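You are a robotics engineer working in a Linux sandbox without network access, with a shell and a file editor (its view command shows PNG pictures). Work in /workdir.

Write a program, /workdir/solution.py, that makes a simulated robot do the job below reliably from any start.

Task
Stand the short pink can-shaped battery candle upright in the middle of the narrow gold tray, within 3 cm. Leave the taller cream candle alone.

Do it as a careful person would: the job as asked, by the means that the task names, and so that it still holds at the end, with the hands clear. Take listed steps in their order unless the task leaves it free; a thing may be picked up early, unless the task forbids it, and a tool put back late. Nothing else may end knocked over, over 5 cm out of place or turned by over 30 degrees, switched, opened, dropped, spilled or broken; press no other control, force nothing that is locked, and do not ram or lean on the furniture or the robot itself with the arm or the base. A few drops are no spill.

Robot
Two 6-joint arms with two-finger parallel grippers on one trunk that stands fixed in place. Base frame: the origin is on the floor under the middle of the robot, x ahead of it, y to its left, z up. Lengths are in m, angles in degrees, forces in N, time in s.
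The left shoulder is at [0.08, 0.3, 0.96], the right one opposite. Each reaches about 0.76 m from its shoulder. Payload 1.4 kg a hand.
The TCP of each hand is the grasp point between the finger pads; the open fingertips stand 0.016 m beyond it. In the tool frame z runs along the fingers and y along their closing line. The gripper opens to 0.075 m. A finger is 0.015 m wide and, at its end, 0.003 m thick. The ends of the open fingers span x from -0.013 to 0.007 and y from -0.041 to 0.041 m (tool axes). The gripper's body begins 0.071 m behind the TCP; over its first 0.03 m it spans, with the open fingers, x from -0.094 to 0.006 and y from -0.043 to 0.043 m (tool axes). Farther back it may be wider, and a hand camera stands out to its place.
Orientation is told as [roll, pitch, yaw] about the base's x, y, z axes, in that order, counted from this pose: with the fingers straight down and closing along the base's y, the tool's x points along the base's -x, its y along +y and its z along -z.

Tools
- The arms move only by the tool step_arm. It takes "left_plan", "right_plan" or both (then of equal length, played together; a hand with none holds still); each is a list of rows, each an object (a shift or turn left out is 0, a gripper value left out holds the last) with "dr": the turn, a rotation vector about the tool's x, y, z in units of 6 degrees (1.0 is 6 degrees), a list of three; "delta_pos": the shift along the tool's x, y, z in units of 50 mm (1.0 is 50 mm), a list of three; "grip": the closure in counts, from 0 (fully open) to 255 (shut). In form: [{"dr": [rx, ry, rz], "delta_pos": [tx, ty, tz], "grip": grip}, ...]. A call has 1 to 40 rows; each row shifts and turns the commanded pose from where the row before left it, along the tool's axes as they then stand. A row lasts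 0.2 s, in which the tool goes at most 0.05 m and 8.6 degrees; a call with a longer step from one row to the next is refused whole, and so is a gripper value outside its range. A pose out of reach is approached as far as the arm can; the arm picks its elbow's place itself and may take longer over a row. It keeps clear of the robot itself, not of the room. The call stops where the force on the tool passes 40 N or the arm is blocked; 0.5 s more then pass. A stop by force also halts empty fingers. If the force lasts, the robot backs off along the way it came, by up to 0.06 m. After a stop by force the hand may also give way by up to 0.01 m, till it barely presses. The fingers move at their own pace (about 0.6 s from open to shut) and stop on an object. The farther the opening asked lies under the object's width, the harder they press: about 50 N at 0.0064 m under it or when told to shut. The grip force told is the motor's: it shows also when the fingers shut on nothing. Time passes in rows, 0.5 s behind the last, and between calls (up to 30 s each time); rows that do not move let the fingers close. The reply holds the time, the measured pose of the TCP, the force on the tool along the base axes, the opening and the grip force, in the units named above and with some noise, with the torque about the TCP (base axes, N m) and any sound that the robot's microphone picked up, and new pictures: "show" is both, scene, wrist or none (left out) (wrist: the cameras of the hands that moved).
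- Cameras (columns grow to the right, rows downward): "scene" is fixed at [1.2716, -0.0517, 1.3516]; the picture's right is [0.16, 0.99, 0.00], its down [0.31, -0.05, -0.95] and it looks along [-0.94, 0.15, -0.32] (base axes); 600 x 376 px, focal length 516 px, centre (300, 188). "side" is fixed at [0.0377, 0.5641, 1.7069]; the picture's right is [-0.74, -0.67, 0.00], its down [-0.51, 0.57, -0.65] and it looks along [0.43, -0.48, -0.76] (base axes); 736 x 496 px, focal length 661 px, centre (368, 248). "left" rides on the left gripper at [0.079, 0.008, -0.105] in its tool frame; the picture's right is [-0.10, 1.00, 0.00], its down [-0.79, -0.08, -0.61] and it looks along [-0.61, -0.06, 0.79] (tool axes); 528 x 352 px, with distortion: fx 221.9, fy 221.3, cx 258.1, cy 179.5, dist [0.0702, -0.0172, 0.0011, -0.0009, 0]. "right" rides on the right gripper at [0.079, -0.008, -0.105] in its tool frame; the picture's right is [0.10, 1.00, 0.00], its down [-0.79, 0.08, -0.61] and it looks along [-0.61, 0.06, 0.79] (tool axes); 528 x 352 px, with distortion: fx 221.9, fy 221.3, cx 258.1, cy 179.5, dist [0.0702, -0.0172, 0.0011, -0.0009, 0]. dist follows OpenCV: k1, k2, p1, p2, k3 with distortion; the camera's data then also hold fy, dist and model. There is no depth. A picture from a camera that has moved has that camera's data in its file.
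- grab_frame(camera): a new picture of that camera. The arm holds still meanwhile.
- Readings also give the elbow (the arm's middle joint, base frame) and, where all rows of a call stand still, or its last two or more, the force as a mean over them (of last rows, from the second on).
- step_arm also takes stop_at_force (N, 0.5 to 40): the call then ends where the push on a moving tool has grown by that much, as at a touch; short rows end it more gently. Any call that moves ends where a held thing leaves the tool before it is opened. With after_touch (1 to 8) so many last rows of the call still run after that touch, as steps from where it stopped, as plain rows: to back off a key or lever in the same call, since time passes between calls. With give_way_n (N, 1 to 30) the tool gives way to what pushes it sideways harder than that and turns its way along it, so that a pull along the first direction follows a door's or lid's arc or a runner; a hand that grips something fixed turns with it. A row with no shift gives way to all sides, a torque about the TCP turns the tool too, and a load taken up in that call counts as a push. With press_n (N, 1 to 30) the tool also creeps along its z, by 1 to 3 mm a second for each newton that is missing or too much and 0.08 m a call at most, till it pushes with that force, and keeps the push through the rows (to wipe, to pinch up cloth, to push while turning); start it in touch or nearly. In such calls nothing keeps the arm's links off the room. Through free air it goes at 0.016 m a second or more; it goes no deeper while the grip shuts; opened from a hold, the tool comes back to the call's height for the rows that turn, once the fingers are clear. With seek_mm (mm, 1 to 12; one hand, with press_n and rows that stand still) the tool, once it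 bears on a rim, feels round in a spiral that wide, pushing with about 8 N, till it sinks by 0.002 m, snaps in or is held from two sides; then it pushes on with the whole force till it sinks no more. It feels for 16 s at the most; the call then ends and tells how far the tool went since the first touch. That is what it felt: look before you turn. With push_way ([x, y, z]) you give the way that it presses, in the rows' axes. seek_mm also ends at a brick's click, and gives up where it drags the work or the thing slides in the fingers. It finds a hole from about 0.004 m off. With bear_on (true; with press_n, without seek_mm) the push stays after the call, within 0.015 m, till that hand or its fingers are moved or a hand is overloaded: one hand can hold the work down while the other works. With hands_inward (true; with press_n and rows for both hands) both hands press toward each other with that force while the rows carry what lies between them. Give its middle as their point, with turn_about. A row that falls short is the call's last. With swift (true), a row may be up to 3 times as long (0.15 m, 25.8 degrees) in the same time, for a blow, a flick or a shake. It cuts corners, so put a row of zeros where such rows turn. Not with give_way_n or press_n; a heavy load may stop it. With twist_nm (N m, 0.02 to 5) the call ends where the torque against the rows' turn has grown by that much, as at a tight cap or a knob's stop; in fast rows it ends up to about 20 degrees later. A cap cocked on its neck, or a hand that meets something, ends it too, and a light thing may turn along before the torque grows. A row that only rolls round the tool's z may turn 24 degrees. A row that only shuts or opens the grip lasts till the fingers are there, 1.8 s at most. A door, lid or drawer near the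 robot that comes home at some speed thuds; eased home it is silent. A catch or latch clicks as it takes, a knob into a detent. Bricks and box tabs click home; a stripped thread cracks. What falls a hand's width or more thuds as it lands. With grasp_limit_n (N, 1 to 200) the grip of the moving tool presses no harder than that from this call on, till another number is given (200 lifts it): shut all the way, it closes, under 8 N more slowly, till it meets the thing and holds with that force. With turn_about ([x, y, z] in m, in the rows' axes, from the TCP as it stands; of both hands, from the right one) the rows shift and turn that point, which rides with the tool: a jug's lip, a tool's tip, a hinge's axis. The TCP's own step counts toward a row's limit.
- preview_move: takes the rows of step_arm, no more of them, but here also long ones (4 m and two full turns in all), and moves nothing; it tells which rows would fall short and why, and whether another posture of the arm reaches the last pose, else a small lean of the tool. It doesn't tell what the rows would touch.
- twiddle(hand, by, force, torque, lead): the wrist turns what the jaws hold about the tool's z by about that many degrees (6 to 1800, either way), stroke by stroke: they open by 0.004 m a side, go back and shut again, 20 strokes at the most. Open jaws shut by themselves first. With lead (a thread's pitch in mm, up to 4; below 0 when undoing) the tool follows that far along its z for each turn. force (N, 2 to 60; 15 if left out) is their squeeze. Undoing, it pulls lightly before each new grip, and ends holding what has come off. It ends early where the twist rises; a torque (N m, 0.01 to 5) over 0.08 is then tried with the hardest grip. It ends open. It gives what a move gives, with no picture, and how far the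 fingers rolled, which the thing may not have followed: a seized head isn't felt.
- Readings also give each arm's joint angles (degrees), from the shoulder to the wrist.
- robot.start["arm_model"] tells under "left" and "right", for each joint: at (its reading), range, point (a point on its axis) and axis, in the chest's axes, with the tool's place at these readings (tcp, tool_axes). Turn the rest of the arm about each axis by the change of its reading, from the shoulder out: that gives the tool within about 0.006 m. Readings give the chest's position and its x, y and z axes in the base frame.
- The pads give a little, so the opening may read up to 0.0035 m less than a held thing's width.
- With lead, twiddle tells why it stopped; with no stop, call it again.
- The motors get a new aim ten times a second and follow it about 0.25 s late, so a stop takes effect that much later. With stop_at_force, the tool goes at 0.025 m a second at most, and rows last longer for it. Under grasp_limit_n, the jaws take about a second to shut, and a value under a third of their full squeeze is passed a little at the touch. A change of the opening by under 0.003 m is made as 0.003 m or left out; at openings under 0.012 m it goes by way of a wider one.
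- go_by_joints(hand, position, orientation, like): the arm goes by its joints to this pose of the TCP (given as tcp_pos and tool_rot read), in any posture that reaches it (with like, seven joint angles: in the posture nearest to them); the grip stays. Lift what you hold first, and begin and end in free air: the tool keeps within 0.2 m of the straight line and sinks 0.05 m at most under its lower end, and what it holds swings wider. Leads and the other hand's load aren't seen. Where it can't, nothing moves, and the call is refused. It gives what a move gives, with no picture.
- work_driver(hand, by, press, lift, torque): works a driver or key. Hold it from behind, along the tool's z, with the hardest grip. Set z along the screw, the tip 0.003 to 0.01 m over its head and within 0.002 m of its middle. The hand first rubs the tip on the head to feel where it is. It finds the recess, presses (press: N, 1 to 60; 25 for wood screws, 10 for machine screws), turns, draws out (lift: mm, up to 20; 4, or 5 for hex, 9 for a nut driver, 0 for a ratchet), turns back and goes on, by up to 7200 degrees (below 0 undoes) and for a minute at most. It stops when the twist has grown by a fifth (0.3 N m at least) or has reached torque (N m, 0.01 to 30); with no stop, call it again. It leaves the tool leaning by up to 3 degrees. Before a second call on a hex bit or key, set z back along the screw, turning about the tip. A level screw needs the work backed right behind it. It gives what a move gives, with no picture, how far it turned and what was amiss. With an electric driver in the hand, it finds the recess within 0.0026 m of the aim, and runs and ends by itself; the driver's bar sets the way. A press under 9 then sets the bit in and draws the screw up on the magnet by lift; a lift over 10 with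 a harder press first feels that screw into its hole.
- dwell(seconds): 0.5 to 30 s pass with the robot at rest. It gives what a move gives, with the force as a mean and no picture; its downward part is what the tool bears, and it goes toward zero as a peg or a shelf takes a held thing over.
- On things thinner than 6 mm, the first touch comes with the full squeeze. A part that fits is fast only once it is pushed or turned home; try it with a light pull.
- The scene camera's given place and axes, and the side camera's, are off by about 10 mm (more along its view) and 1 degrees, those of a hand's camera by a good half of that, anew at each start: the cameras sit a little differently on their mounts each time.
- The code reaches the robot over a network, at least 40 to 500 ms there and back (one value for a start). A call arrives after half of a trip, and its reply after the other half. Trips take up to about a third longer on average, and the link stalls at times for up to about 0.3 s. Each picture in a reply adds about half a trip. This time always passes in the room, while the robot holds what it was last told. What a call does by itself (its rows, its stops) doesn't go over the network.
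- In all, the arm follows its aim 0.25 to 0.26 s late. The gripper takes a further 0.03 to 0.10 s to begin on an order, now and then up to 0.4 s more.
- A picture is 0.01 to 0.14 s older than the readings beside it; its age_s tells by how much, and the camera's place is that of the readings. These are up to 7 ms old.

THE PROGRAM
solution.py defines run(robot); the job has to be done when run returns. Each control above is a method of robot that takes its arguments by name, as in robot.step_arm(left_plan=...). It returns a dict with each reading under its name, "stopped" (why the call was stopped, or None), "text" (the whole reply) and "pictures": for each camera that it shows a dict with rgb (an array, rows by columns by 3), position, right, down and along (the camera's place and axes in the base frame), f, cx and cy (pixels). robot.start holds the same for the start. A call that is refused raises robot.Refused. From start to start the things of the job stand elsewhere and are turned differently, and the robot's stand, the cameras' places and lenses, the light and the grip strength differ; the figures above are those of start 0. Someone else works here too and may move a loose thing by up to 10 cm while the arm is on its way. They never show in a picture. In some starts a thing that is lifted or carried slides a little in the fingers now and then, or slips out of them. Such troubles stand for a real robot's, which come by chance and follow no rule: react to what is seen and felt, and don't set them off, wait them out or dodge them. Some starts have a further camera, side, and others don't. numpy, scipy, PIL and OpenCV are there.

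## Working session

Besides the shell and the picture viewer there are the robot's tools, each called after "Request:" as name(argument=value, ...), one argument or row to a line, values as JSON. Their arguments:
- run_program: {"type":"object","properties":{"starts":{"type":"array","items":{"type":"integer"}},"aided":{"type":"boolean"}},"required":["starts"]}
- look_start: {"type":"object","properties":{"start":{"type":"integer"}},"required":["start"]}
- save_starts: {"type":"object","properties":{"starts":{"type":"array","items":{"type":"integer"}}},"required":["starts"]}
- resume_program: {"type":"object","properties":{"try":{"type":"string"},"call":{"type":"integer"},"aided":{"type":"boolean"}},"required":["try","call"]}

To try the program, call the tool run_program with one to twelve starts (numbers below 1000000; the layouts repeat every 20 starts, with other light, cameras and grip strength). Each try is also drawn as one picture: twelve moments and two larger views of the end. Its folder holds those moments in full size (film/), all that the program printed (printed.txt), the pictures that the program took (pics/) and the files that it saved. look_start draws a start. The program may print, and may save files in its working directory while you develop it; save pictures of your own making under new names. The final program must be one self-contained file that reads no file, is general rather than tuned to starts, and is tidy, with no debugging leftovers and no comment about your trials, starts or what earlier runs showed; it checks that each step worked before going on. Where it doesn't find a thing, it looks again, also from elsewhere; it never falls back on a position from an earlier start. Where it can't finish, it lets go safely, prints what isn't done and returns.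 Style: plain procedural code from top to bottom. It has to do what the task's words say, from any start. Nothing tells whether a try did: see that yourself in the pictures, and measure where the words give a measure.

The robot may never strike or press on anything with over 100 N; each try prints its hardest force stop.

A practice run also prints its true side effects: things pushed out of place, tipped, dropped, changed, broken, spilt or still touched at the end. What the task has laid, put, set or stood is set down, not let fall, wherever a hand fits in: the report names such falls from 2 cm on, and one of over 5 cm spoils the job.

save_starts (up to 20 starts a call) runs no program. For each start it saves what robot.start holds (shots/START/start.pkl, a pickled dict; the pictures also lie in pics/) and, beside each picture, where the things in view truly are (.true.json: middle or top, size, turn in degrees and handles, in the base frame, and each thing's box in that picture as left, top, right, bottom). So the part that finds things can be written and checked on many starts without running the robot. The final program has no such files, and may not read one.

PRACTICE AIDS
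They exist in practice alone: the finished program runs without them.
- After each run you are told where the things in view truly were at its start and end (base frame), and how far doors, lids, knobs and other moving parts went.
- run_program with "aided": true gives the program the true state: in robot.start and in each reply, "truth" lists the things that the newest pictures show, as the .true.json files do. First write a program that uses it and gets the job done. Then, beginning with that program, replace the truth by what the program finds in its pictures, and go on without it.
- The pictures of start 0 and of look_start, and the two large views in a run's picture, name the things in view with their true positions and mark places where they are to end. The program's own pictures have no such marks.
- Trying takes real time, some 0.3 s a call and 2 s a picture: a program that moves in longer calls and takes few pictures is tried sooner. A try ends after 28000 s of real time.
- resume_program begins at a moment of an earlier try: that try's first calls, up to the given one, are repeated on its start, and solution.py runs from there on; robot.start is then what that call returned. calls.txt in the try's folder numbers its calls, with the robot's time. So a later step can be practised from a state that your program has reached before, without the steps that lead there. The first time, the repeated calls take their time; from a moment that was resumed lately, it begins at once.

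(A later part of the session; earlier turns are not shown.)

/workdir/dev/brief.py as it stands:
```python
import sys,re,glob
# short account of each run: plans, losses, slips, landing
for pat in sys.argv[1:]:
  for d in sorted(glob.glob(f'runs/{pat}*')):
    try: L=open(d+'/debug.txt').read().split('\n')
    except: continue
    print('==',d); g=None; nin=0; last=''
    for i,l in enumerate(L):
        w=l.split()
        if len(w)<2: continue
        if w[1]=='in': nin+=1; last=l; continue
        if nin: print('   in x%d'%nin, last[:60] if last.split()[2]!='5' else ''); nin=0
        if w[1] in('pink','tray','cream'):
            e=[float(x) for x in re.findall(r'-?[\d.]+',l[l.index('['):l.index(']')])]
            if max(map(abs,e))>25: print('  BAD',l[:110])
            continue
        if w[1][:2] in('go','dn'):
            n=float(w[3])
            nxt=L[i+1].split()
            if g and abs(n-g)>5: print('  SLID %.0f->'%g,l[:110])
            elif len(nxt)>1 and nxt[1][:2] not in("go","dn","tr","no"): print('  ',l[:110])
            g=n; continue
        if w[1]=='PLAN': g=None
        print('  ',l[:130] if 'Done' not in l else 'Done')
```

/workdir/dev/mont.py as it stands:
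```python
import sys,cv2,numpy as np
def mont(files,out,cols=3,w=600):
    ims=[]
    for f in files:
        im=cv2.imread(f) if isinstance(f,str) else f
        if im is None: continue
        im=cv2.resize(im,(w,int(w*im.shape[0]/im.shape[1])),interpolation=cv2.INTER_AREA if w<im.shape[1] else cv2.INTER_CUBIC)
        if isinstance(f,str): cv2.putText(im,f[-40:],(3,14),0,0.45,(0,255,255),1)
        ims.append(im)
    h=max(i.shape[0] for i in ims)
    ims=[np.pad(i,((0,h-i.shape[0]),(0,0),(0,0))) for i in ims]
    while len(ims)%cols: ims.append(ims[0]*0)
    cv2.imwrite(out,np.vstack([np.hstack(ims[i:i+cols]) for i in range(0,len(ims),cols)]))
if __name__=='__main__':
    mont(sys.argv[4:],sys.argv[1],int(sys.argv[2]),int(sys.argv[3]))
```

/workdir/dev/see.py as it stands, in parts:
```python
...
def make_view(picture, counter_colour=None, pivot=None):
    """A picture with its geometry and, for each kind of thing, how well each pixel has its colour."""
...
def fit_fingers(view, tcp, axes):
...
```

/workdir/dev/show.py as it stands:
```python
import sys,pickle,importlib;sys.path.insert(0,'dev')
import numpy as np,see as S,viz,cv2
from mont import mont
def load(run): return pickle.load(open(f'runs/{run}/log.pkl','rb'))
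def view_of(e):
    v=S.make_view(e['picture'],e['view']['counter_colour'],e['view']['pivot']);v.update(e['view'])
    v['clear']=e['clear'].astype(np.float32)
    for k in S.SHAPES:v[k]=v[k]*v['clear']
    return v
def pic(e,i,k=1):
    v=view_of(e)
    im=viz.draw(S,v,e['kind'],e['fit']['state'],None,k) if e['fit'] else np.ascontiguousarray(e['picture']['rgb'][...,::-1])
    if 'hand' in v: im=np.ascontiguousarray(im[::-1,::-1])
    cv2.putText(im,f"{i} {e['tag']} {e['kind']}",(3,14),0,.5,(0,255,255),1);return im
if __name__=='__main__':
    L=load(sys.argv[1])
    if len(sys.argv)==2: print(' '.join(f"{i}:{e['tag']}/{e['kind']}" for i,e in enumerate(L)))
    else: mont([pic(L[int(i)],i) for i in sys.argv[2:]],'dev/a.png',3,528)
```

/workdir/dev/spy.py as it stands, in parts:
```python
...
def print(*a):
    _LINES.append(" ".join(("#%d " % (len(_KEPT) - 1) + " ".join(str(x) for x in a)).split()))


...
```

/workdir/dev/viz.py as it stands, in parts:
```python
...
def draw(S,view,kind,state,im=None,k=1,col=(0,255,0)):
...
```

Request:
run_program(
  starts=[110,100,116,115,127,124],
  aided=true,
)

```text
start 110: the program ran to its end; ended at 105 s after 64 calls; force stops 0; side effects: led pink tipped; picture: runs/014_start110/film.png
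truly, at the start (base frame, m): battery candle middle [0.603, -0.081, 0.976], turned -133.0 degrees; candle tray top [0.685, 0.132, 0.924], turned 104.0 degrees; battery candle middle [0.68, -0.193, 0.993], turned -90.0 degrees; pink candle button middle [0.592, -0.071, 1.01], slid to -0.0 (shut 0.0, open 0.002); cream candle button middle [0.665, -0.193, 1.045], slid to -0.0 (shut 0.0, open 0.002); gold candle tray middle [0.685, 0.132, 0.929], turned 104.0 degrees
truly, at the end (base frame, m): battery candle middle [0.576, 0.005, 0.956], turned -76.0 degrees; candle tray top [0.685, 0.132, 0.924], turned 104.0 degrees
truly, parts that move: pink candle button slides from 0 (shut) to 2 (open) mm: -0 at the start, -0 to -0 on the way, -0 at the end; cream candle button slides from 0 (shut) to 2 (open) mm: -0 at the start, -0 to -0 on the way, -0 at the end; purple gift box lid turns from 0 (shut) to 115 (open) degrees: 0.1 at the start, 0.1 to 0.1 on the way, 0.1 at the end
#49 Not done: the standing pink candle or the gold tray can't be found.

start 100: the program ran to its end; ended at 102 s after 81 calls; force stops 0; side effects: none; picture: runs/014_start100/film.png
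truly, at the start (base frame, m): battery candle middle [0.547, 0.086, 0.976], turned -49.0 degrees; candle tray top [0.514, 0.351, 0.924], turned -103.0 degrees; gold candle tray middle [0.514, 0.351, 0.929], turned -103.0 degrees; pink candle button middle [0.536, 0.076, 1.01], slid to -0.0 (shut 0.0, open 0.002); battery candle middle [0.58, -0.092, 0.993], turned -90.0 degrees; cream candle button middle [0.565, -0.092, 1.045], slid to -0.0 (shut 0.0, open 0.002)
truly, at the end (base frame, m): battery candle middle [0.518, 0.352, 0.98], turned -17.0 degrees; candle tray top [0.514, 0.351, 0.924], turned -103.0 degrees; pink candle button middle [0.514, 0.338, 1.014], slid to -0.0 (shut 0.0, open 0.002); gold candle tray middle [0.514, 0.351, 0.929], turned -103.0 degrees
truly, parts that move: pink candle button slides from 0 (shut) to 2 (open) mm: -0 at the start, -0 to -0 on the way, -0 at the end; cream candle button slides from 0 (shut) to 2 (open) mm: -0 at the start, -0 to -0 on the way, -0 at the end; purple gift box lid turns from 0 (shut) to 115 (open) degrees: 0.1 at the start, 0.1 to 0.1 on the way, 0.1 at the end
#62 Done: the pink candle stands in the middle of the gold tray.

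start 116: the program ran to its end; ended at 220 s after 134 calls; force stops 0; side effects: none; picture: runs/014_start116/film.png
truly, at the start (base frame, m): battery candle middle [0.606, -0.219, 0.976], turned 64.0 degrees; candle tray top [0.585, 0.166, 0.924], turned -86.0 degrees; gold candle tray middle [0.585, 0.166, 0.929], turned -86.0 degrees; pink candle button middle [0.619, -0.226, 1.01], slid to -0.0 (shut 0.0, open 0.002); battery candle middle [0.68, -0.331, 0.993], turned -90.0 degrees; cream candle button middle [0.665, -0.331, 1.045], slid to -0.0 (shut 0.0, open 0.002); sponge middle [0.82, -0.4, 0.936]
truly, at the end (base frame, m): battery candle middle [0.587, 0.169, 0.98], turned 83.0 degrees; candle tray top [0.585, 0.166, 0.924], turned -87.0 degrees; cream candle button middle [0.665, -0.331, 1.045], slid to -0.0 (shut 0.0, open 0.002)
truly, parts that move: pink candle button slides from 0 (shut) to 2 (open) mm: -0 at the start, -0 to -0 on the way, -0 at the end; cream candle button slides from 0 (shut) to 2 (open) mm: -0 at the start, -0 to -0 on the way, -0 at the end; purple gift box lid turns from 0 (shut) to 115 (open) degrees: 0.1 at the start, 0.1 to 0.1 on the way, 0.1 at the end; spray bottle trigger turns from 0 (shut) to 20 (open) degrees: -0 at the start, -0 to -0 on the way, -0 at the end
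#108 Done: the pink candle stands in the middle of the gold tray.

start 115: the program ran to its end; ended at 174 s after 110 calls; force stops 0; side effects: none; picture: runs/014_start115/film.png
truly, at the start (base frame, m): battery candle middle [0.358, -0.242, 0.976], turned 84.0 degrees; candle tray top [0.471, 0.204, 0.924], turned 123.0 degrees; cream candle button middle [0.433, -0.3, 1.045], slid to -0.0 (shut 0.0, open 0.002); pink candle button middle [0.373, -0.244, 1.01], slid to -0.0 (shut 0.0, open 0.002); battery candle middle [0.448, -0.3, 0.993], turned -90.0 degrees; gold candle tray middle [0.471, 0.204, 0.929], turned 123.0 degrees; sponge middle [0.67, -0.45, 0.936]
truly, at the end (base frame, m): battery candle middle [0.464, 0.211, 0.98], turned 125.0 degrees; candle tray top [0.471, 0.204, 0.924], turned 123.0 degrees; cream candle button middle [0.433, -0.3, 1.045], slid to -0.0 (shut 0.0, open 0.002); battery candle middle [0.448, -0.3, 0.993], turned -90.0 degrees; pink candle button middle [0.476, 0.22, 1.014], slid to -0.0 (shut 0.0, open 0.002); gold candle tray middle [0.471, 0.204, 0.929], turned 123.0 degrees; sponge middle [0.67, -0.45, 0.936]
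truly, parts that move: cream candle button slides from 0 (shut) to 2 (open) mm: -0 at the start, -0 to -0 on the way, -0 at the end; pink candle button slides from 0 (shut) to 2 (open) mm: -0 at the start, -0 to -0 on the way, -0 at the end; purple gift box lid turns from 0 (shut) to 115 (open) degrees: 0.1 at the start, 0.1 to 0.1 on the way, 0.1 at the end
#88 Done: the pink candle stands in the middle of the gold tray.

start 127: the program ran to its end; ended at 140 s after 95 calls; force stops 0; side effects: none; picture: runs/014_start127/film.png
truly, at the start (base frame, m): battery candle middle [0.514, 0.036, 0.976], turned -68.0 degrees; candle tray top [0.396, 0.228, 0.924], turned 114.0 degrees; gold candle tray middle [0.396, 0.228, 0.929], turned 114.0 degrees; pink candle button middle [0.5, 0.03, 1.01], slid to -0.0 (shut 0.0, open 0.002); orange-handled panda mug middle [0.717, 0.245, 0.96], turned -90.0 degrees; cream candle button middle [0.515, -0.077, 1.045], slid to -0.0 (shut 0.0, open 0.002); battery candle middle [0.53, -0.077, 0.993], turned -90.0 degrees; sponge middle [0.67, -0.4, 0.936]
truly, at the end (base frame, m): battery candle middle [0.416, 0.219, 0.98], turned -32.0 degrees; candle tray top [0.407, 0.226, 0.924], turned 115.0 degrees; pink candle button middle [0.408, 0.206, 1.014], slid to -0.0 (shut 0.0, open 0.002); gold candle tray middle [0.407, 0.226, 0.929], turned 115.0 degrees; cream candle button middle [0.515, -0.077, 1.045], slid to -0.0 (shut 0.0, open 0.002); sponge middle [0.67, -0.4, 0.936]
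truly, parts that move: pink candle button slides from 0 (shut) to 2 (open) mm: -0 at the start, -0 to -0 on the way, -0 at the end; cream candle button slides from 0 (shut) to 2 (open) mm: -0 at the start, -0 to -0 on the way, -0 at the end; purple gift box lid turns from 0 (shut) to 115 (open) degrees: 0.1 at the start, 0.1 to 0.1 on the way, 0.1 at the end
#77 Done: the pink candle stands in the middle of the gold tray.

start 124: the program ran to its end; ended at 154 s after 96 calls; force stops 0; side effects: none; picture: runs/014_start124/film.png
truly, at the start (base frame, m): battery candle middle [0.603, -0.078, 0.976], turned 114.0 degrees; candle tray top [0.676, 0.103, 0.924], turned 35.0 degrees; pink candle button middle [0.617, -0.072, 1.01], slid to -0.0 (shut 0.0, open 0.002); gold candle tray middle [0.676, 0.103, 0.929], turned 35.0 degrees; battery candle middle [0.73, -0.349, 0.993], turned -90.0 degrees; cream candle button middle [0.715, -0.349, 1.045], slid to -0.0 (shut 0.0, open 0.002)
truly, at the end (base frame, m): battery candle middle [0.677, 0.101, 0.98], turned 135.0 degrees; candle tray top [0.676, 0.103, 0.924], turned 35.0 degrees
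truly, parts that move: pink candle button slides from 0 (shut) to 2 (open) mm: -0 at the start, -0 to -0 on the way, -0 at the end; cream candle button slides from 0 (shut) to 2 (open) mm: -0 at the start, -0 to -0 on the way, -0 at the end; purple gift box lid turns from 0 (shut) to 115 (open) degrees: 0.1 at the start, 0.1 to 0.1 on the way, 0.1 at the end
#76 Done: the pink candle stands in the middle of the gold tray.
```

```bash
cd /workdir && cat runs/014_start110/debug.txt | cut -c1-175; python3 dev/show.py 014_start110; python3 dev/brief.py 014 | grep -v "no tray"; ls runs/014_start110/pics | grep png | tr '\n' ' '; cat runs/014_start110/calls.txt | sed -n 28,50p
```

```text
#2 tray [-3.8 1.5] support 2.37 rival 0.00 {2: 1.9, 1: 1.8, 0: 1.8}
#5 pink [-1.6 0. ] support 2.41 rival 0.00 {2: 1.8, 1: 1.8, 0: 2.0}
#8 cream [1.3 1.6] support 1.28 rival 0.42 {2: 1.6, 1: 1.7, 0: 1.1}
#8 PLAN left tray lean 60 cost 1.7 pull 0.03 cream 0.064 [0. 0.]
#9 in 0 [-2.8 -7.1 -6.4] E [ 1.2 3.7 -0.3] m0.99 v1.00 u0.7 est-true [-3.1 -5.5 0.2] w 74.9/0 q3 28 F [-6 5 -6]
#10 in 1 [ 0.9 -2.6 12.5] E [ 2. 4.7 -0.3] m0.92 v1.00 u1.0 est-true [-3.8 -5.6 0.1] w 74.9/0 q3 80 F [ 2 -1 2]
#11 in 2 [ 3.9 1.1 -6.1] E [ 2.4 4. -0.5] m0.95 v1.00 u1.0 est-true [-3.3 -5.8 0.2] w 74.9/0 q3 75 F [-5 4 -2]
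#12 in 3 [-2.4 0.4 -3.1] E [ 2.3 3.7 -1. ] m0.98 v1.00 u0.5 est-true [-3.2 -6.1 0.2] w 74.9/0 q3 65 F [-6 4 -2]
#13 in 4 [-0.6 -0.7 0.6] E [ 2.2 3.6 -1.1] m0.93 v1.00 u0.3 est-true [-3.2 -6.3 0.2] w 74.9/0 q3 58 F [-6 4 -1]
#14 in 5 [-1.1 -1. -0.2] E [ 2.1 3.6 -1.3] m0.86 v1.00 u0.6 est-true [-3.3 -6.4 0.2] w 74.9/0 q3 42 F [-7 6 -3]
#16 go grip 66.0 h0.91 foot [-174.2 141.7 12.8] true [-176.4 140.7 14. ] 3 m0.88 v0.25 u0.3 w 70.6/50 q3 31 F [-12 9 -6]
#18 go grip 66.1 h0.87 foot [-142.2 118.1 8.7] true [-142.4 119.7 9. ] 2 m0.92 v0.37 u1.3 w 70.6/49 q3 48 F [ 5 -4 -1]
#20 go grip 66.0 h0.89 foot [-113.6 91.8 28. ] true [-112.4 95.7 29. ] 1 m0.97 v0.29 u0.5 w 70.6/49 q3 48 F [ 2 -2 -3]
#22 go grip 65.8 h0.92 foot [-95.4 83. 31.9] true [-95.9 82. 33. ] 1 m1.00 v0.25 u1.4 w 70.6/49 q3 47 F [ 2 -1 -2]
#22 !! 53.9 stopped in row 4 (left hand): the held thing left the tool; the commanded pose is now the measured one []
#25 tray [-6.2 0.4] support 1.68 rival 0.00 {2: 1.9, 1: 1.3, 0: 1.6}
#28 no pink 0.08663114104340629
#31 cream [-1.2 -0. ] support 1.75 rival 0.15 {2: 1.5, 1: 1.7, 0: 1.7}
#34 tray [-6. 0.] support 1.89 rival 0.09 {2: 1.9, 1: 1.4, 0: 1.7}
#37 no pink 0.04108994624514415
#40 cream [-0.9 1.5] support 1.59 rival 0.17 {2: 1.6, 1: 1.8, 0: 1.5}
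#43 tray [-7.5 1.3] support 1.69 rival 0.00 {2: 1.9, 1: 1.3, 0: 1.6}
#46 no pink 0.07370397384306042
#49 cream [-1.1 1. ] support 1.36 rival 0.58 {2: 1.5, 0: 2.0}
#49 Not done: the standing pink candle or the gold tray can't be found.
0:locate/tray 1:locate/tray 2:locate/tray 3:locate/pink 4:locate/pink 5:locate/pink 6:locate/cream 7:locate/cream 8:locate/cream 9:follow/pink 10:follow/pink 11:follow/pink 12:follow/pink 13:follow/pink 14:follow/pink 15:held/pink 16:follow/tray 17:held/pink 18:follow/tray 19:held/pink 20:follow/tray 21:held/pink 22:follow/tray 23:locate/tray 24:locate/tray 25:locate/tray 26:locate/pink 27:locate/pink 28:locate/pink 29:locate/cream 30:locate/cream 31:locate/cream 32:locate/tray 33:locate/tray 34:locate/tray 35:locate/pink 36:locate/pink 37:locate/pink 38:locate/cream 39:locate/cream 40:locate/cream 41:locate/tray 42:locate/tray 43:locate/tray 44:locate/pink 45:locate/pink 46:locate/pink 47:locate/cream 48:locate/cream 49:locate/cream
== runs/014_start100
   #8 PLAN left tray lean 40 cost 0.0 pull 0.00 cream 0.073 [0. 0.]
   in x7 
   #59 pose z 5.1 tilt [0.1 1. ] 0 [2.0, 1.9, 1.9]
   #62 off [5.1 0.8 1.1] true [4. 1. 4.]
   Done
== runs/014_start110
   #8 PLAN left tray lean 60 cost 1.7 pull 0.03 cream 0.064 [0. 0.]
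   in x6 
   #22 go grip 65.8 h0.92 foot [-95.4 83. 31.9] true [-95.9 82. 33. ] 1 m1.00 v0.25 u1.4 w 70.6/49 q3 47 F [ 2 -1
   #22 !! 53.9 stopped in row 4 (left hand): the held thing left the tool; the commanded pose is now the measured one []
   #28 no pink 0.08663114104340629
   #37 no pink 0.04108994624514415
   #46 no pink 0.07370397384306042
   #49 Not done: the standing pink candle or the gold tray can't be found.
== runs/014_start115
   #8 PLAN left tray lean 50 cost 0.1 pull 0.00 cream 0.034 [0. 0.]
   in x2 #10 in 1 [ 1.2 -2. -5. ] E [0.8 1.8 2.6] m0.89 v1.00 u0.6 es
   #11 lost pink m0.08 v0.99 u1.2
   #29 PLAN left tray lean 50 cost 0.5 pull 0.00 cream 0.026 [0. 0.]
   in x7 
   #85 pose z 5.4 tilt [ 0.8 -0.9] 0 [1.8, 1.7, 1.9]
   #88 off [-6.5 6.9 1.4] true [-7. 7. 4.]
   Done
== runs/014_start116
   #17 PLAN right [548. -44. 920.] lean 40 cost 0.9 pull 0.00 cream 0.025 [20. 0.]
   in x7 
   #60 PLAN left tray lean 49 cost 0.0 pull 0.00 cream 0.223 [0. 0.]
   #60 fingers 0.73 left
   in x1 #61 in 0 [-0.7 2.8 -5.4] E [ 1.3 -0.6 -0.6] m0.92 v0.98 u0.2
   #61 fingers 0.59 left
   in x5 
   #105 pose z 4.3 tilt [1. 0.4] 0 [1.5, 1.9, 1.9]
   #108 off [2.7 3. 0.3] true [2. 3. 4.]
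   Done
== runs/014_start124
   #-1 fingers 0.60 left
   #8 fingers 0.55 left
   #17 PLAN left tray lean 58 cost 1.3 pull 0.03 cream 0.226 [0. 0.]
   in x1 #18 in 0 [ 5.4 4.8 -3.2] E [ 1.2 2.1 -0.3] m0.99 v0.91 u0.7 
   #18 fingers 0.54 left
   in x1 #19 in 1 [-2.7 7.7 9.2] E [ 1.3 3.2 -0. ] m0.88 v1.00 u1.0 e
   #19 fingers 0.50 left
   in x1 #20 in 2 [ 5.7 2. -5.6] E [ 1.2 2.7 -0.1] m0.96 v1.00 u0.7 e
   #20 fingers 0.50 left
   in x1 #21 in 3 [-3.5 -0.5 -3.1] E [0.7 2.3 0. ] m0.99 v1.00 u1.0 e
   #21 fingers 0.54 left
   in x1 #22 in 4 [ 0.8 -1.3 0.5] E [ 0.8 2. -0.4] m0.99 v1.00 u0.6 e
   #22 fingers 0.54 left
   in x1 #23 in 4 [-0.1 -1.3 0. ] E [ 0.9 1.9 -0.7] m0.95 v1.00 u0.5 
   #23 fingers 0.63 left
   in x1 #24 in 4 [-0. -2.1 0.7] E [ 0.9 1.9 -1. ] m0.98 v1.00 u1.0 e
   #24 fingers 0.52 left
   in x1 #25 in 4 [-1. -1.9 0. ] E [ 0.9 1.8 -1.4] m0.95 v1.00 u0.3 e
   #25 fingers 0.57 left
   in x1 #26 in 4 [-1. 0. -0.3] E [ 1. 1.8 -1.4] m0.96 v1.00 u0.3 est
   #26 fingers 0.43 left
   in x1 
  SLID 65-> #33 go grip 86.9 h0.77 foot [-141.2 -81.2 2.4] true [-147.5 -80.9 -0. ] 0 unseen w 70.7/45 q3 47 F [-4 1 0]
   #67 dn grip 89.8 h0.88 foot [ 2.5 -1.4 5. ] true [-2.2 0.3 6. ] 3 m0.85 v0.22 u0.5 w 70.7/45 q3 53 F [ 7 -3 1]
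   #67 fingers 0.48 left
   #73 pose z 10.2 tilt [0.2 1.4] 0 [1.3, 1.9, 1.9]
   #76 off [-6.9 1.3 6.2] true [ 1. -2. 4.]
   Done
== runs/014_start127
   #-1 fingers 0.55 right
   #8 PLAN left tray lean 40 cost 0.4 pull 0.00 cream 0.038 [-20. 0.]
   #8 fingers 0.47 left
   in x4 #12 in 3 [4.4 0.4 5.5] E [ 0.3 1.1 -0.9] m0.88 v1.00 u1.2 es
   #12 fingers 0.50 left
   in x1 #13 in 3 [-0.1 -0.1 -1.2] E [ 0.2 1. -0.9] m0.79 v1.00 u0.5 
   #13 fingers 0.58 left
   in x1 #14 in 4 [-1.1 -1.1 0. ] E [-0. 1. -1.2] m0.81 v1.00 u0.8 es
   #14 fingers 0.45 left
   in x1 
   #58 dn grip 59.5 h0.70 foot [-0.2 -3.6 16.1] true [-6.9 -9.1 16. ] 9 m0.89 v0.40 u0.8 w 71.0/45 q3 122 F [1 0 
   #58 CAUGHT
   #68 dn grip 59.2 h0.70 foot [-3.8 6.9 9.7] true [-11.6 -7.1 5. ] 1 m0.90 v0.43 u2.3 w 71.0/45 q3 116 F [-2 -1 
   #68 fingers 0.50 right
   #74 pose z 2.9 tilt [ 0.5 -0.2] 0 [1.9, 1.9, 1.7]
   #77 off [10. -5.3 -1.1] true [ 9. -7. 4.]
   Done
000_left.png 000_right.png 000_scene.png 000_side.png 012_left.png 016_right.png 019_scene.png 023_left.png 025_left.png 028_left.png 030_left.png 032_left.png 034_left.png 038_left.png 040_left.png 043_left.png 045_left.png 055_left.png 059_right.png 062_scene.png 064_left.png 068_right.png 070_scene.png 073_left.png 077_right.png 079_scene.png 28 44.1 s grab_frame
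29 45.5 s step_arm
30 47.1 s step_arm
31 47.1 s grab_frame
32 49.2 s step_arm
33 49.3 s grab_frame
34 51.1 s step_arm
35 51.2 s grab_frame
36 52.6 s step_arm
37 52.7 s grab_frame
38 53.9 s step_arm
39 55.3 s step_arm
40 57.4 s step_arm
41 59.2 s step_arm
42 61.4 s step_arm
43 64.3 s step_arm
44 66.9 s step_arm
45 67.0 s grab_frame
46 69.6 s step_arm
47 72.7 s step_arm
48 72.8 s grab_frame
49 76.0 s step_arm
50 76.1 s grab_frame
```

View /workdir/runs/014_start110/film.png

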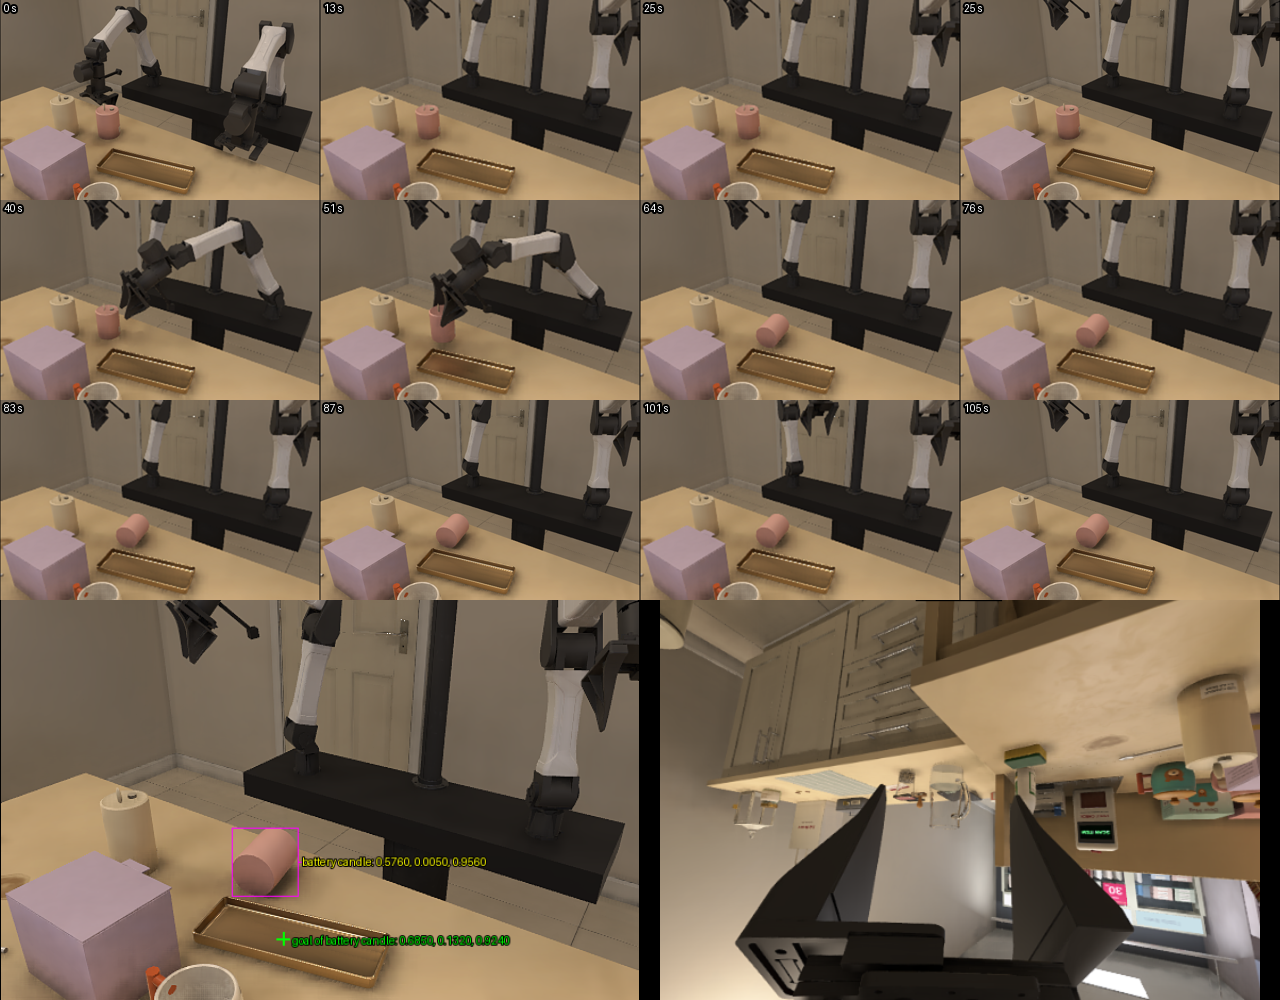

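```bash
cd /workdir && cat > solution.py <<'E'
def run(robot):
    def tell(tag, r):
        print(tag, r["time"], r.get("left_tcp_pos"), r.get("left_grip_width"), r.get("left_finger_force"), [(t["centre"], t["tilt"]) for t in r.get("truth") or [] if t["name"] == "battery candle"])
    tell("start", robot.start)
    print(robot.start["text"][:300])
    for cam in ("left", "scene", "side"):
        tell(cam, robot.grab_frame(camera=cam))
    tell("open", robot.step_arm(left_plan=[{"grip": 0}, {}], show="both"))
    tell("side", robot.grab_frame(camera="side"))
E
```

```text
(no output)
```

Request:
resume_program(
  try="014_start110",
  call=38,
  aided=true,
)

```text
start 110: the program crashed; ended at 54 s after 1 calls; force stops 0; side effects: led pink tipped; picture: runs/015_start110/film.png
truly, at the start (base frame, m): battery candle middle [0.603, -0.081, 0.976], turned -133.0 degrees; candle tray top [0.685, 0.132, 0.924], turned 104.0 degrees; battery candle middle [0.68, -0.193, 0.993], turned -90.0 degrees; pink candle button middle [0.592, -0.071, 1.01], slid to -0.0 (shut 0.0, open 0.002); cream candle button middle [0.665, -0.193, 1.045], slid to -0.0 (shut 0.0, open 0.002); gold candle tray middle [0.685, 0.132, 0.929], turned 104.0 degrees
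truly, at the end (base frame, m): battery candle middle [0.569, 0.004, 0.966], turned -78.0 degrees; candle tray top [0.685, 0.132, 0.924], turned 104.0 degrees; pink candle button middle [0.532, -0.002, 0.958], slid to -0.0 (shut 0.0, open 0.002); gold candle tray middle [0.685, 0.132, 0.929], turned 104.0 degrees; purple gift box lid middle [0.849, -0.03, 1.036], turned to 0.1 degrees (shut 0.0, open 115.0); cream candle button middle [0.665, -0.193, 1.045], slid to -0.0 (shut 0.0, open 0.002); gift box middle [0.855, -0.03, 0.977], turned -90.0 degrees; battery candle middle [0.68, -0.193, 0.993], turned -90.0 degrees; orange-handled panda mug middle [0.867, 0.145, 0.96], turned -90.0 degrees; china spoon middle [0.93, -0.22, 0.924], turned -70.0 degrees; wooden mug lid middle [1.06, 0.0, 1.032], turned -94.0 degrees; cat mug middle [1.056, -0.017, 0.97], turned -94.0 degrees; pink-eared cat lid middle [1.07, 0.16, 1.004], turned -84.0 degrees
truly, parts that move: pink candle button slides from 0 (shut) to 2 (open) mm: -0 at the start, -0 to -0 on the way, -0 at the end; cream candle button slides from 0 (shut) to 2 (open) mm: -0 at the start, -0 to -0 on the way, -0 at the end; purple gift box lid turns from 0 (shut) to 115 (open) degrees: 0.1 at the start, 0.1 to 0.1 on the way, 0.1 at the end
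start 53.9 [0.6441, 0.0331, 1.0541] 0.0619 0.1 [([0.579, 0.007, 0.969], 75), ([0.68, -0.193, 0.993], 0)]
time: 53.9
left_tcp_pos: [0.6441, 0.0331, 1.0541]
left_tool_rot: [-6.3, -61.5, -17.3]
left_wrist_force: [1.0, -0.7, 0.7]
left_torque: [0.06, 0.07, -0.02]
left_grip_width: 0.0619
left_finger_force: 0.1
left_joint angles: [24.3, 45.1, 0.0, 44.9, 28.4, 89.9, 3.3]
left_elbow: [0.2489, 0.215, 1.147]
righ
Traceback (most recent call last):
  File "solution.py", line 7, in run
    tell(cam, robot.grab_frame(camera=cam))
    ~~~~^^^^^^^^^^^^^^^^^^^^^^^^^^^^^^^^^^^
  File "solution.py", line 3, in tell
    print(tag, r["time"], r.get("left_tcp_pos"), r.get("left_grip_width"), r.get("left_finger_force"), [(t["centre"], t["tilt"]) for t in r.get("truth") or [] if t["name"] == "battery candle"])
               ~^^^^^^^^
KeyError: 'time'
```

```bash
cd /workdir && cat > dev/t_fing.py <<'E'
import sys,pickle;sys.path.insert(0,'dev')
import numpy as np,see as S,viz,cv2
from mont import mont
ims=[]
for a in sys.argv[1:]:
    run,i=a.split(':'); e=pickle.load(open(f'runs/{run}/log.pkl','rb'))[int(i)]
    v=S.make_view(e['picture'],e['view']['counter_colour'],e['view']['pivot'])
    f=S.fit_fingers(v,e['cam']['tcp'],e['cam']['axes'])
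    print(a,f['share'],np.round(f['state'][6:].reshape(2,3)@e['cam']['axes']*[[57.3],[1000]],1).tolist())
    im=viz.draw(S,dict(v,pivot=v['position']),'fingers',f['state'],None,1)
    ims+=[np.ascontiguousarray(im[::-1,::-1]),np.ascontiguousarray(np.dstack([v['fingers']*255]*3).astype(np.uint8)[::-1,::-1])]
mont(ims,'dev/a.png',4,480)
E
python3 dev/t_fing.py 014_start124:0 014_start124:20 014_start124:25 014_start127:1 014_start127:9 014_start127:14 014_start116:62 012_start102:9; grep -v "no tray" runs/014_start127/debug.txt | cut -c1-170 | tail -42
```

```text
014_start124:0 0.0 [[0.0, 0.0, 0.0], [0.0, 0.0, 0.0]]
014_start124:20 0.50433564 [[-0.0, -0.0, 0.0], [-3.4, 2.1, 0.7]]
014_start124:25 0.52072805 [[-0.0, -0.0, -0.0], [-2.7, 2.8, 0.2]]
014_start127:1 0.0 [[0.0, 0.0, 0.0], [0.0, 0.0, 0.0]]
014_start127:9 0.46666667 [[-0.0, -0.0, -0.1], [-6.1, 6.8, -0.1]]
014_start127:14 0.5833333 [[-0.1, -0.0, -0.1], [-6.0, 2.2, -0.1]]
014_start116:62 0.594116 [[-0.3, -0.1, 0.2], [2.2, 3.8, -2.9]]
012_start102:9 0.5425062 [[-0.3, 0.0, 0.2], [3.3, 2.1, 4.3]]
#8 fingers 0.47 left
#9 in 0 [-1.3 7. 0.2] E [-0.3 1. -0.4] m0.89 v1.00 u0.6 est-true [ 1.7 -0.2 0.4] w 75.1/0 q3 64 F [-4 0 -5]
#10 in 1 [-0.3 -5.2 -3.4] E [-0.1 1.5 -0.8] m0.90 v1.00 u0.8 est-true [ 1.4 -1.4 0.4] w 75.1/0 q3 83 F [3 0 2]
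#11 in 2 [ 0.1 -1.7 -3.8] E [ 0.2 1.8 -1.1] m0.83 v1.00 u0.7 est-true [ 1.4 -1.8 0.3] w 75.1/0 q3 86 F [0 0 2]
#12 in 3 [4.4 0.4 5.5] E [ 0.3 1.1 -0.9] m0.88 v1.00 u1.2 est-true [ 2.3 -1.5 0.4] w 75.1/0 q3 80 F [-4 3 -2]
#12 fingers 0.50 left
#13 in 3 [-0.1 -0.1 -1.2] E [ 0.2 1. -0.9] m0.79 v1.00 u0.5 est-true [ 2.5 -1.5 0.4] w 75.1/0 q3 78 F [-4 3 -2]
#13 fingers 0.58 left
#14 in 4 [-1.1 -1.1 0. ] E [-0. 1. -1.2] m0.81 v1.00 u0.8 est-true [ 2.3 -2.1 0.4] w 75.1/0 q3 74 F [-3 1 0]
#14 fingers 0.45 left
#15 in 5 [-0.4 -0. 2.1] E [ 0.3 1. -1.2] m0.77 v1.00 u1.1 est-true [ 2.1 -2. 0.4] w 75.1/0 q3 66 F [-6 3 -3]
#18 go grip 59.5 h0.78 foot [-217.7 -35.8 21.5] true [-219.6 -35.3 23. ] 2 unseen w 71.0/45 q3 57 F [-5 3 -4]
#21 go grip 59.3 h0.76 foot [-174.1 -24.7 18.3] true [-177.7 -21.9 19. ] 2 unseen w 71.0/45 q3 75 F [ 5 -3 1]
#24 go grip 58.7 h0.77 foot [-173.8 -25.8 28.9] true [-175.8 -22.6 28. ] 0 unseen w 71.0/45 q3 77 F [ 4 -2 0]
#27 go grip 58.4 h0.78 foot [-153.2 -23.1 29.4] true [-156. -18.7 28. ] 1 unseen w 71.0/46 q3 82 F [ 5 -2 0]
#30 go grip 58.5 h0.78 foot [-131.8 -17.7 28.8] true [-135.7 -13.8 28. ] 2 unseen w 71.0/46 q3 87 F [ 4 -3 1]
#33 go grip 59.1 h0.73 foot [-109. -15.7 27.9] true [-113.1 -11. 28. ] 1 unseen w 71.0/46 q3 92 F [ 4 -2 0]
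#36 go grip 58.6 h0.72 foot [-88. -13.3 28.6] true [-91.3 -7.8 29. ] 1 unseen w 71.0/45 q3 97 F [ 5 -2 0]
#38 go grip 59.5 h0.70 foot [-69. 0.8 34.2] true [-72.7 -4.7 31. ] 1 m0.82 v0.18 u0.8 w 71.0/45 q3 100 F [ 3 -2 0]
#40 go grip 59.3 h0.67 foot [-43. 6.6 26.6] true [-48.7 -2.6 23. ] 2 m0.85 v0.26 u1.1 w 71.0/45 q3 104 F [ 3 -2 0]
#42 go grip 59.7 h0.73 foot [-19.7 5.6 29. ] true [-25.3 -3.7 24. ] 1 m0.91 v0.33 u0.6 w 71.0/46 q3 109 F [ 3 -1 -1]
#44 go grip 59.9 h0.68 foot [ 0.1 -1.1 28.1] true [-6. -9.4 24. ] 1 m0.84 v0.37 u0.5 w 71.0/46 q3 111 F [-1 -1 -2]
#46 dn grip 59.3 h0.70 foot [ 0.8 -1. 23.4] true [ -6.4 -10.3 18. ] 1 m0.89 v0.39 u0.4 w 71.0/45 q3 112 F [5 0 2]
#48 dn grip 59.0 h0.72 foot [-3.2 -7.3 21.5] true [ -8.2 -15. 18. ] 2 m0.93 v0.37 u1.2 w 71.0/46 q3 113 F [3 0 3]
#50 dn grip 59.4 h0.71 foot [-0.4 -2.5 20.9] true [ -5.4 -10.8 18. ] 3 m0.92 v0.39 u0.7 w 71.0/45 q3 115 F [3 1 2]
#52 dn grip 59.5 h0.72 foot [ 0.3 -1.8 19.7] true [-6. -9.5 17. ] 4 m0.90 v0.40 u0.7 w 71.0/45 q3 116 F [0 0 3]
#54 dn grip 59.0 h0.69 foot [-0.9 -5.8 18.9] true [ -7.1 -12.2 17. ] 6 m0.87 v0.39 u0.7 w 71.0/45 q3 118 F [2 0 6]
#56 dn grip 59.9 h0.68 foot [-1.1 -5.2 17.1] true [ -7.6 -10.9 16. ] 7 m0.88 v0.39 u0.8 w 71.0/45 q3 120 F [1 1 5]
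#58 dn grip 59.5 h0.70 foot [-0.2 -3.6 16.1] true [-6.9 -9.1 16. ] 9 m0.89 v0.40 u0.8 w 71.0/45 q3 122 F [1 0 7]
#58 CAUGHT
#60 dn grip 58.9 h0.59 foot [ 2.7 9.4 10. ] true [-7.8 -3.3 5. ] 1 m0.92 v0.47 u0.9 w 71.0/45 q3 116 F [-3 2 -2]
#62 dn grip 59.1 h0.67 foot [-0. 6.7 9.6] true [-10.2 -6.6 4. ] 1 m0.89 v0.45 u0.9 w 71.0/45 q3 116 F [-5 2 0]
#64 dn grip 58.4 h0.69 foot [-0.9 7. 10.2] true [-10.3 -6.6 4. ] 1 m0.88 v0.44 u2.3 w 71.0/46 q3 116 F [-4 0 4]
#66 dn grip 58.0 h0.65 foot [-3.1 7.2 10.1] true [-11.2 -6.2 5. ] 1 m0.90 v0.44 u3.5 w 71.0/45 q3 116 F [-1 0 4]
#68 dn grip 59.2 h0.70 foot [-3.8 6.9 9.7] true [-11.6 -7.1 5. ] 1 m0.90 v0.43 u2.3 w 71.0/45 q3 116 F [-2 -1 7]
#68 fingers 0.50 right
#71 tray [ 0.3 -3.1] support 0.99 rival 0.15 {2: 1.2, 1: 1.5, 0: 1.4}
#74 pink [ 2.2 -2.3] support 1.54 rival 0.11 {2: 1.4, 1: 1.6, 0: 1.7}
#74 pose z 2.9 tilt [ 0.5 -0.2] 0 [1.9, 1.9, 1.7]
#77 cream [-0.2 -2.6] support 1.69 rival 0.27 {2: 1.4, 1: 1.9, 0: 1.6}
#77 off [10. -5.3 -1.1] true [ 9. -7. 4.]
#77 Done: the pink candle stands in the middle of the gold tray.
```

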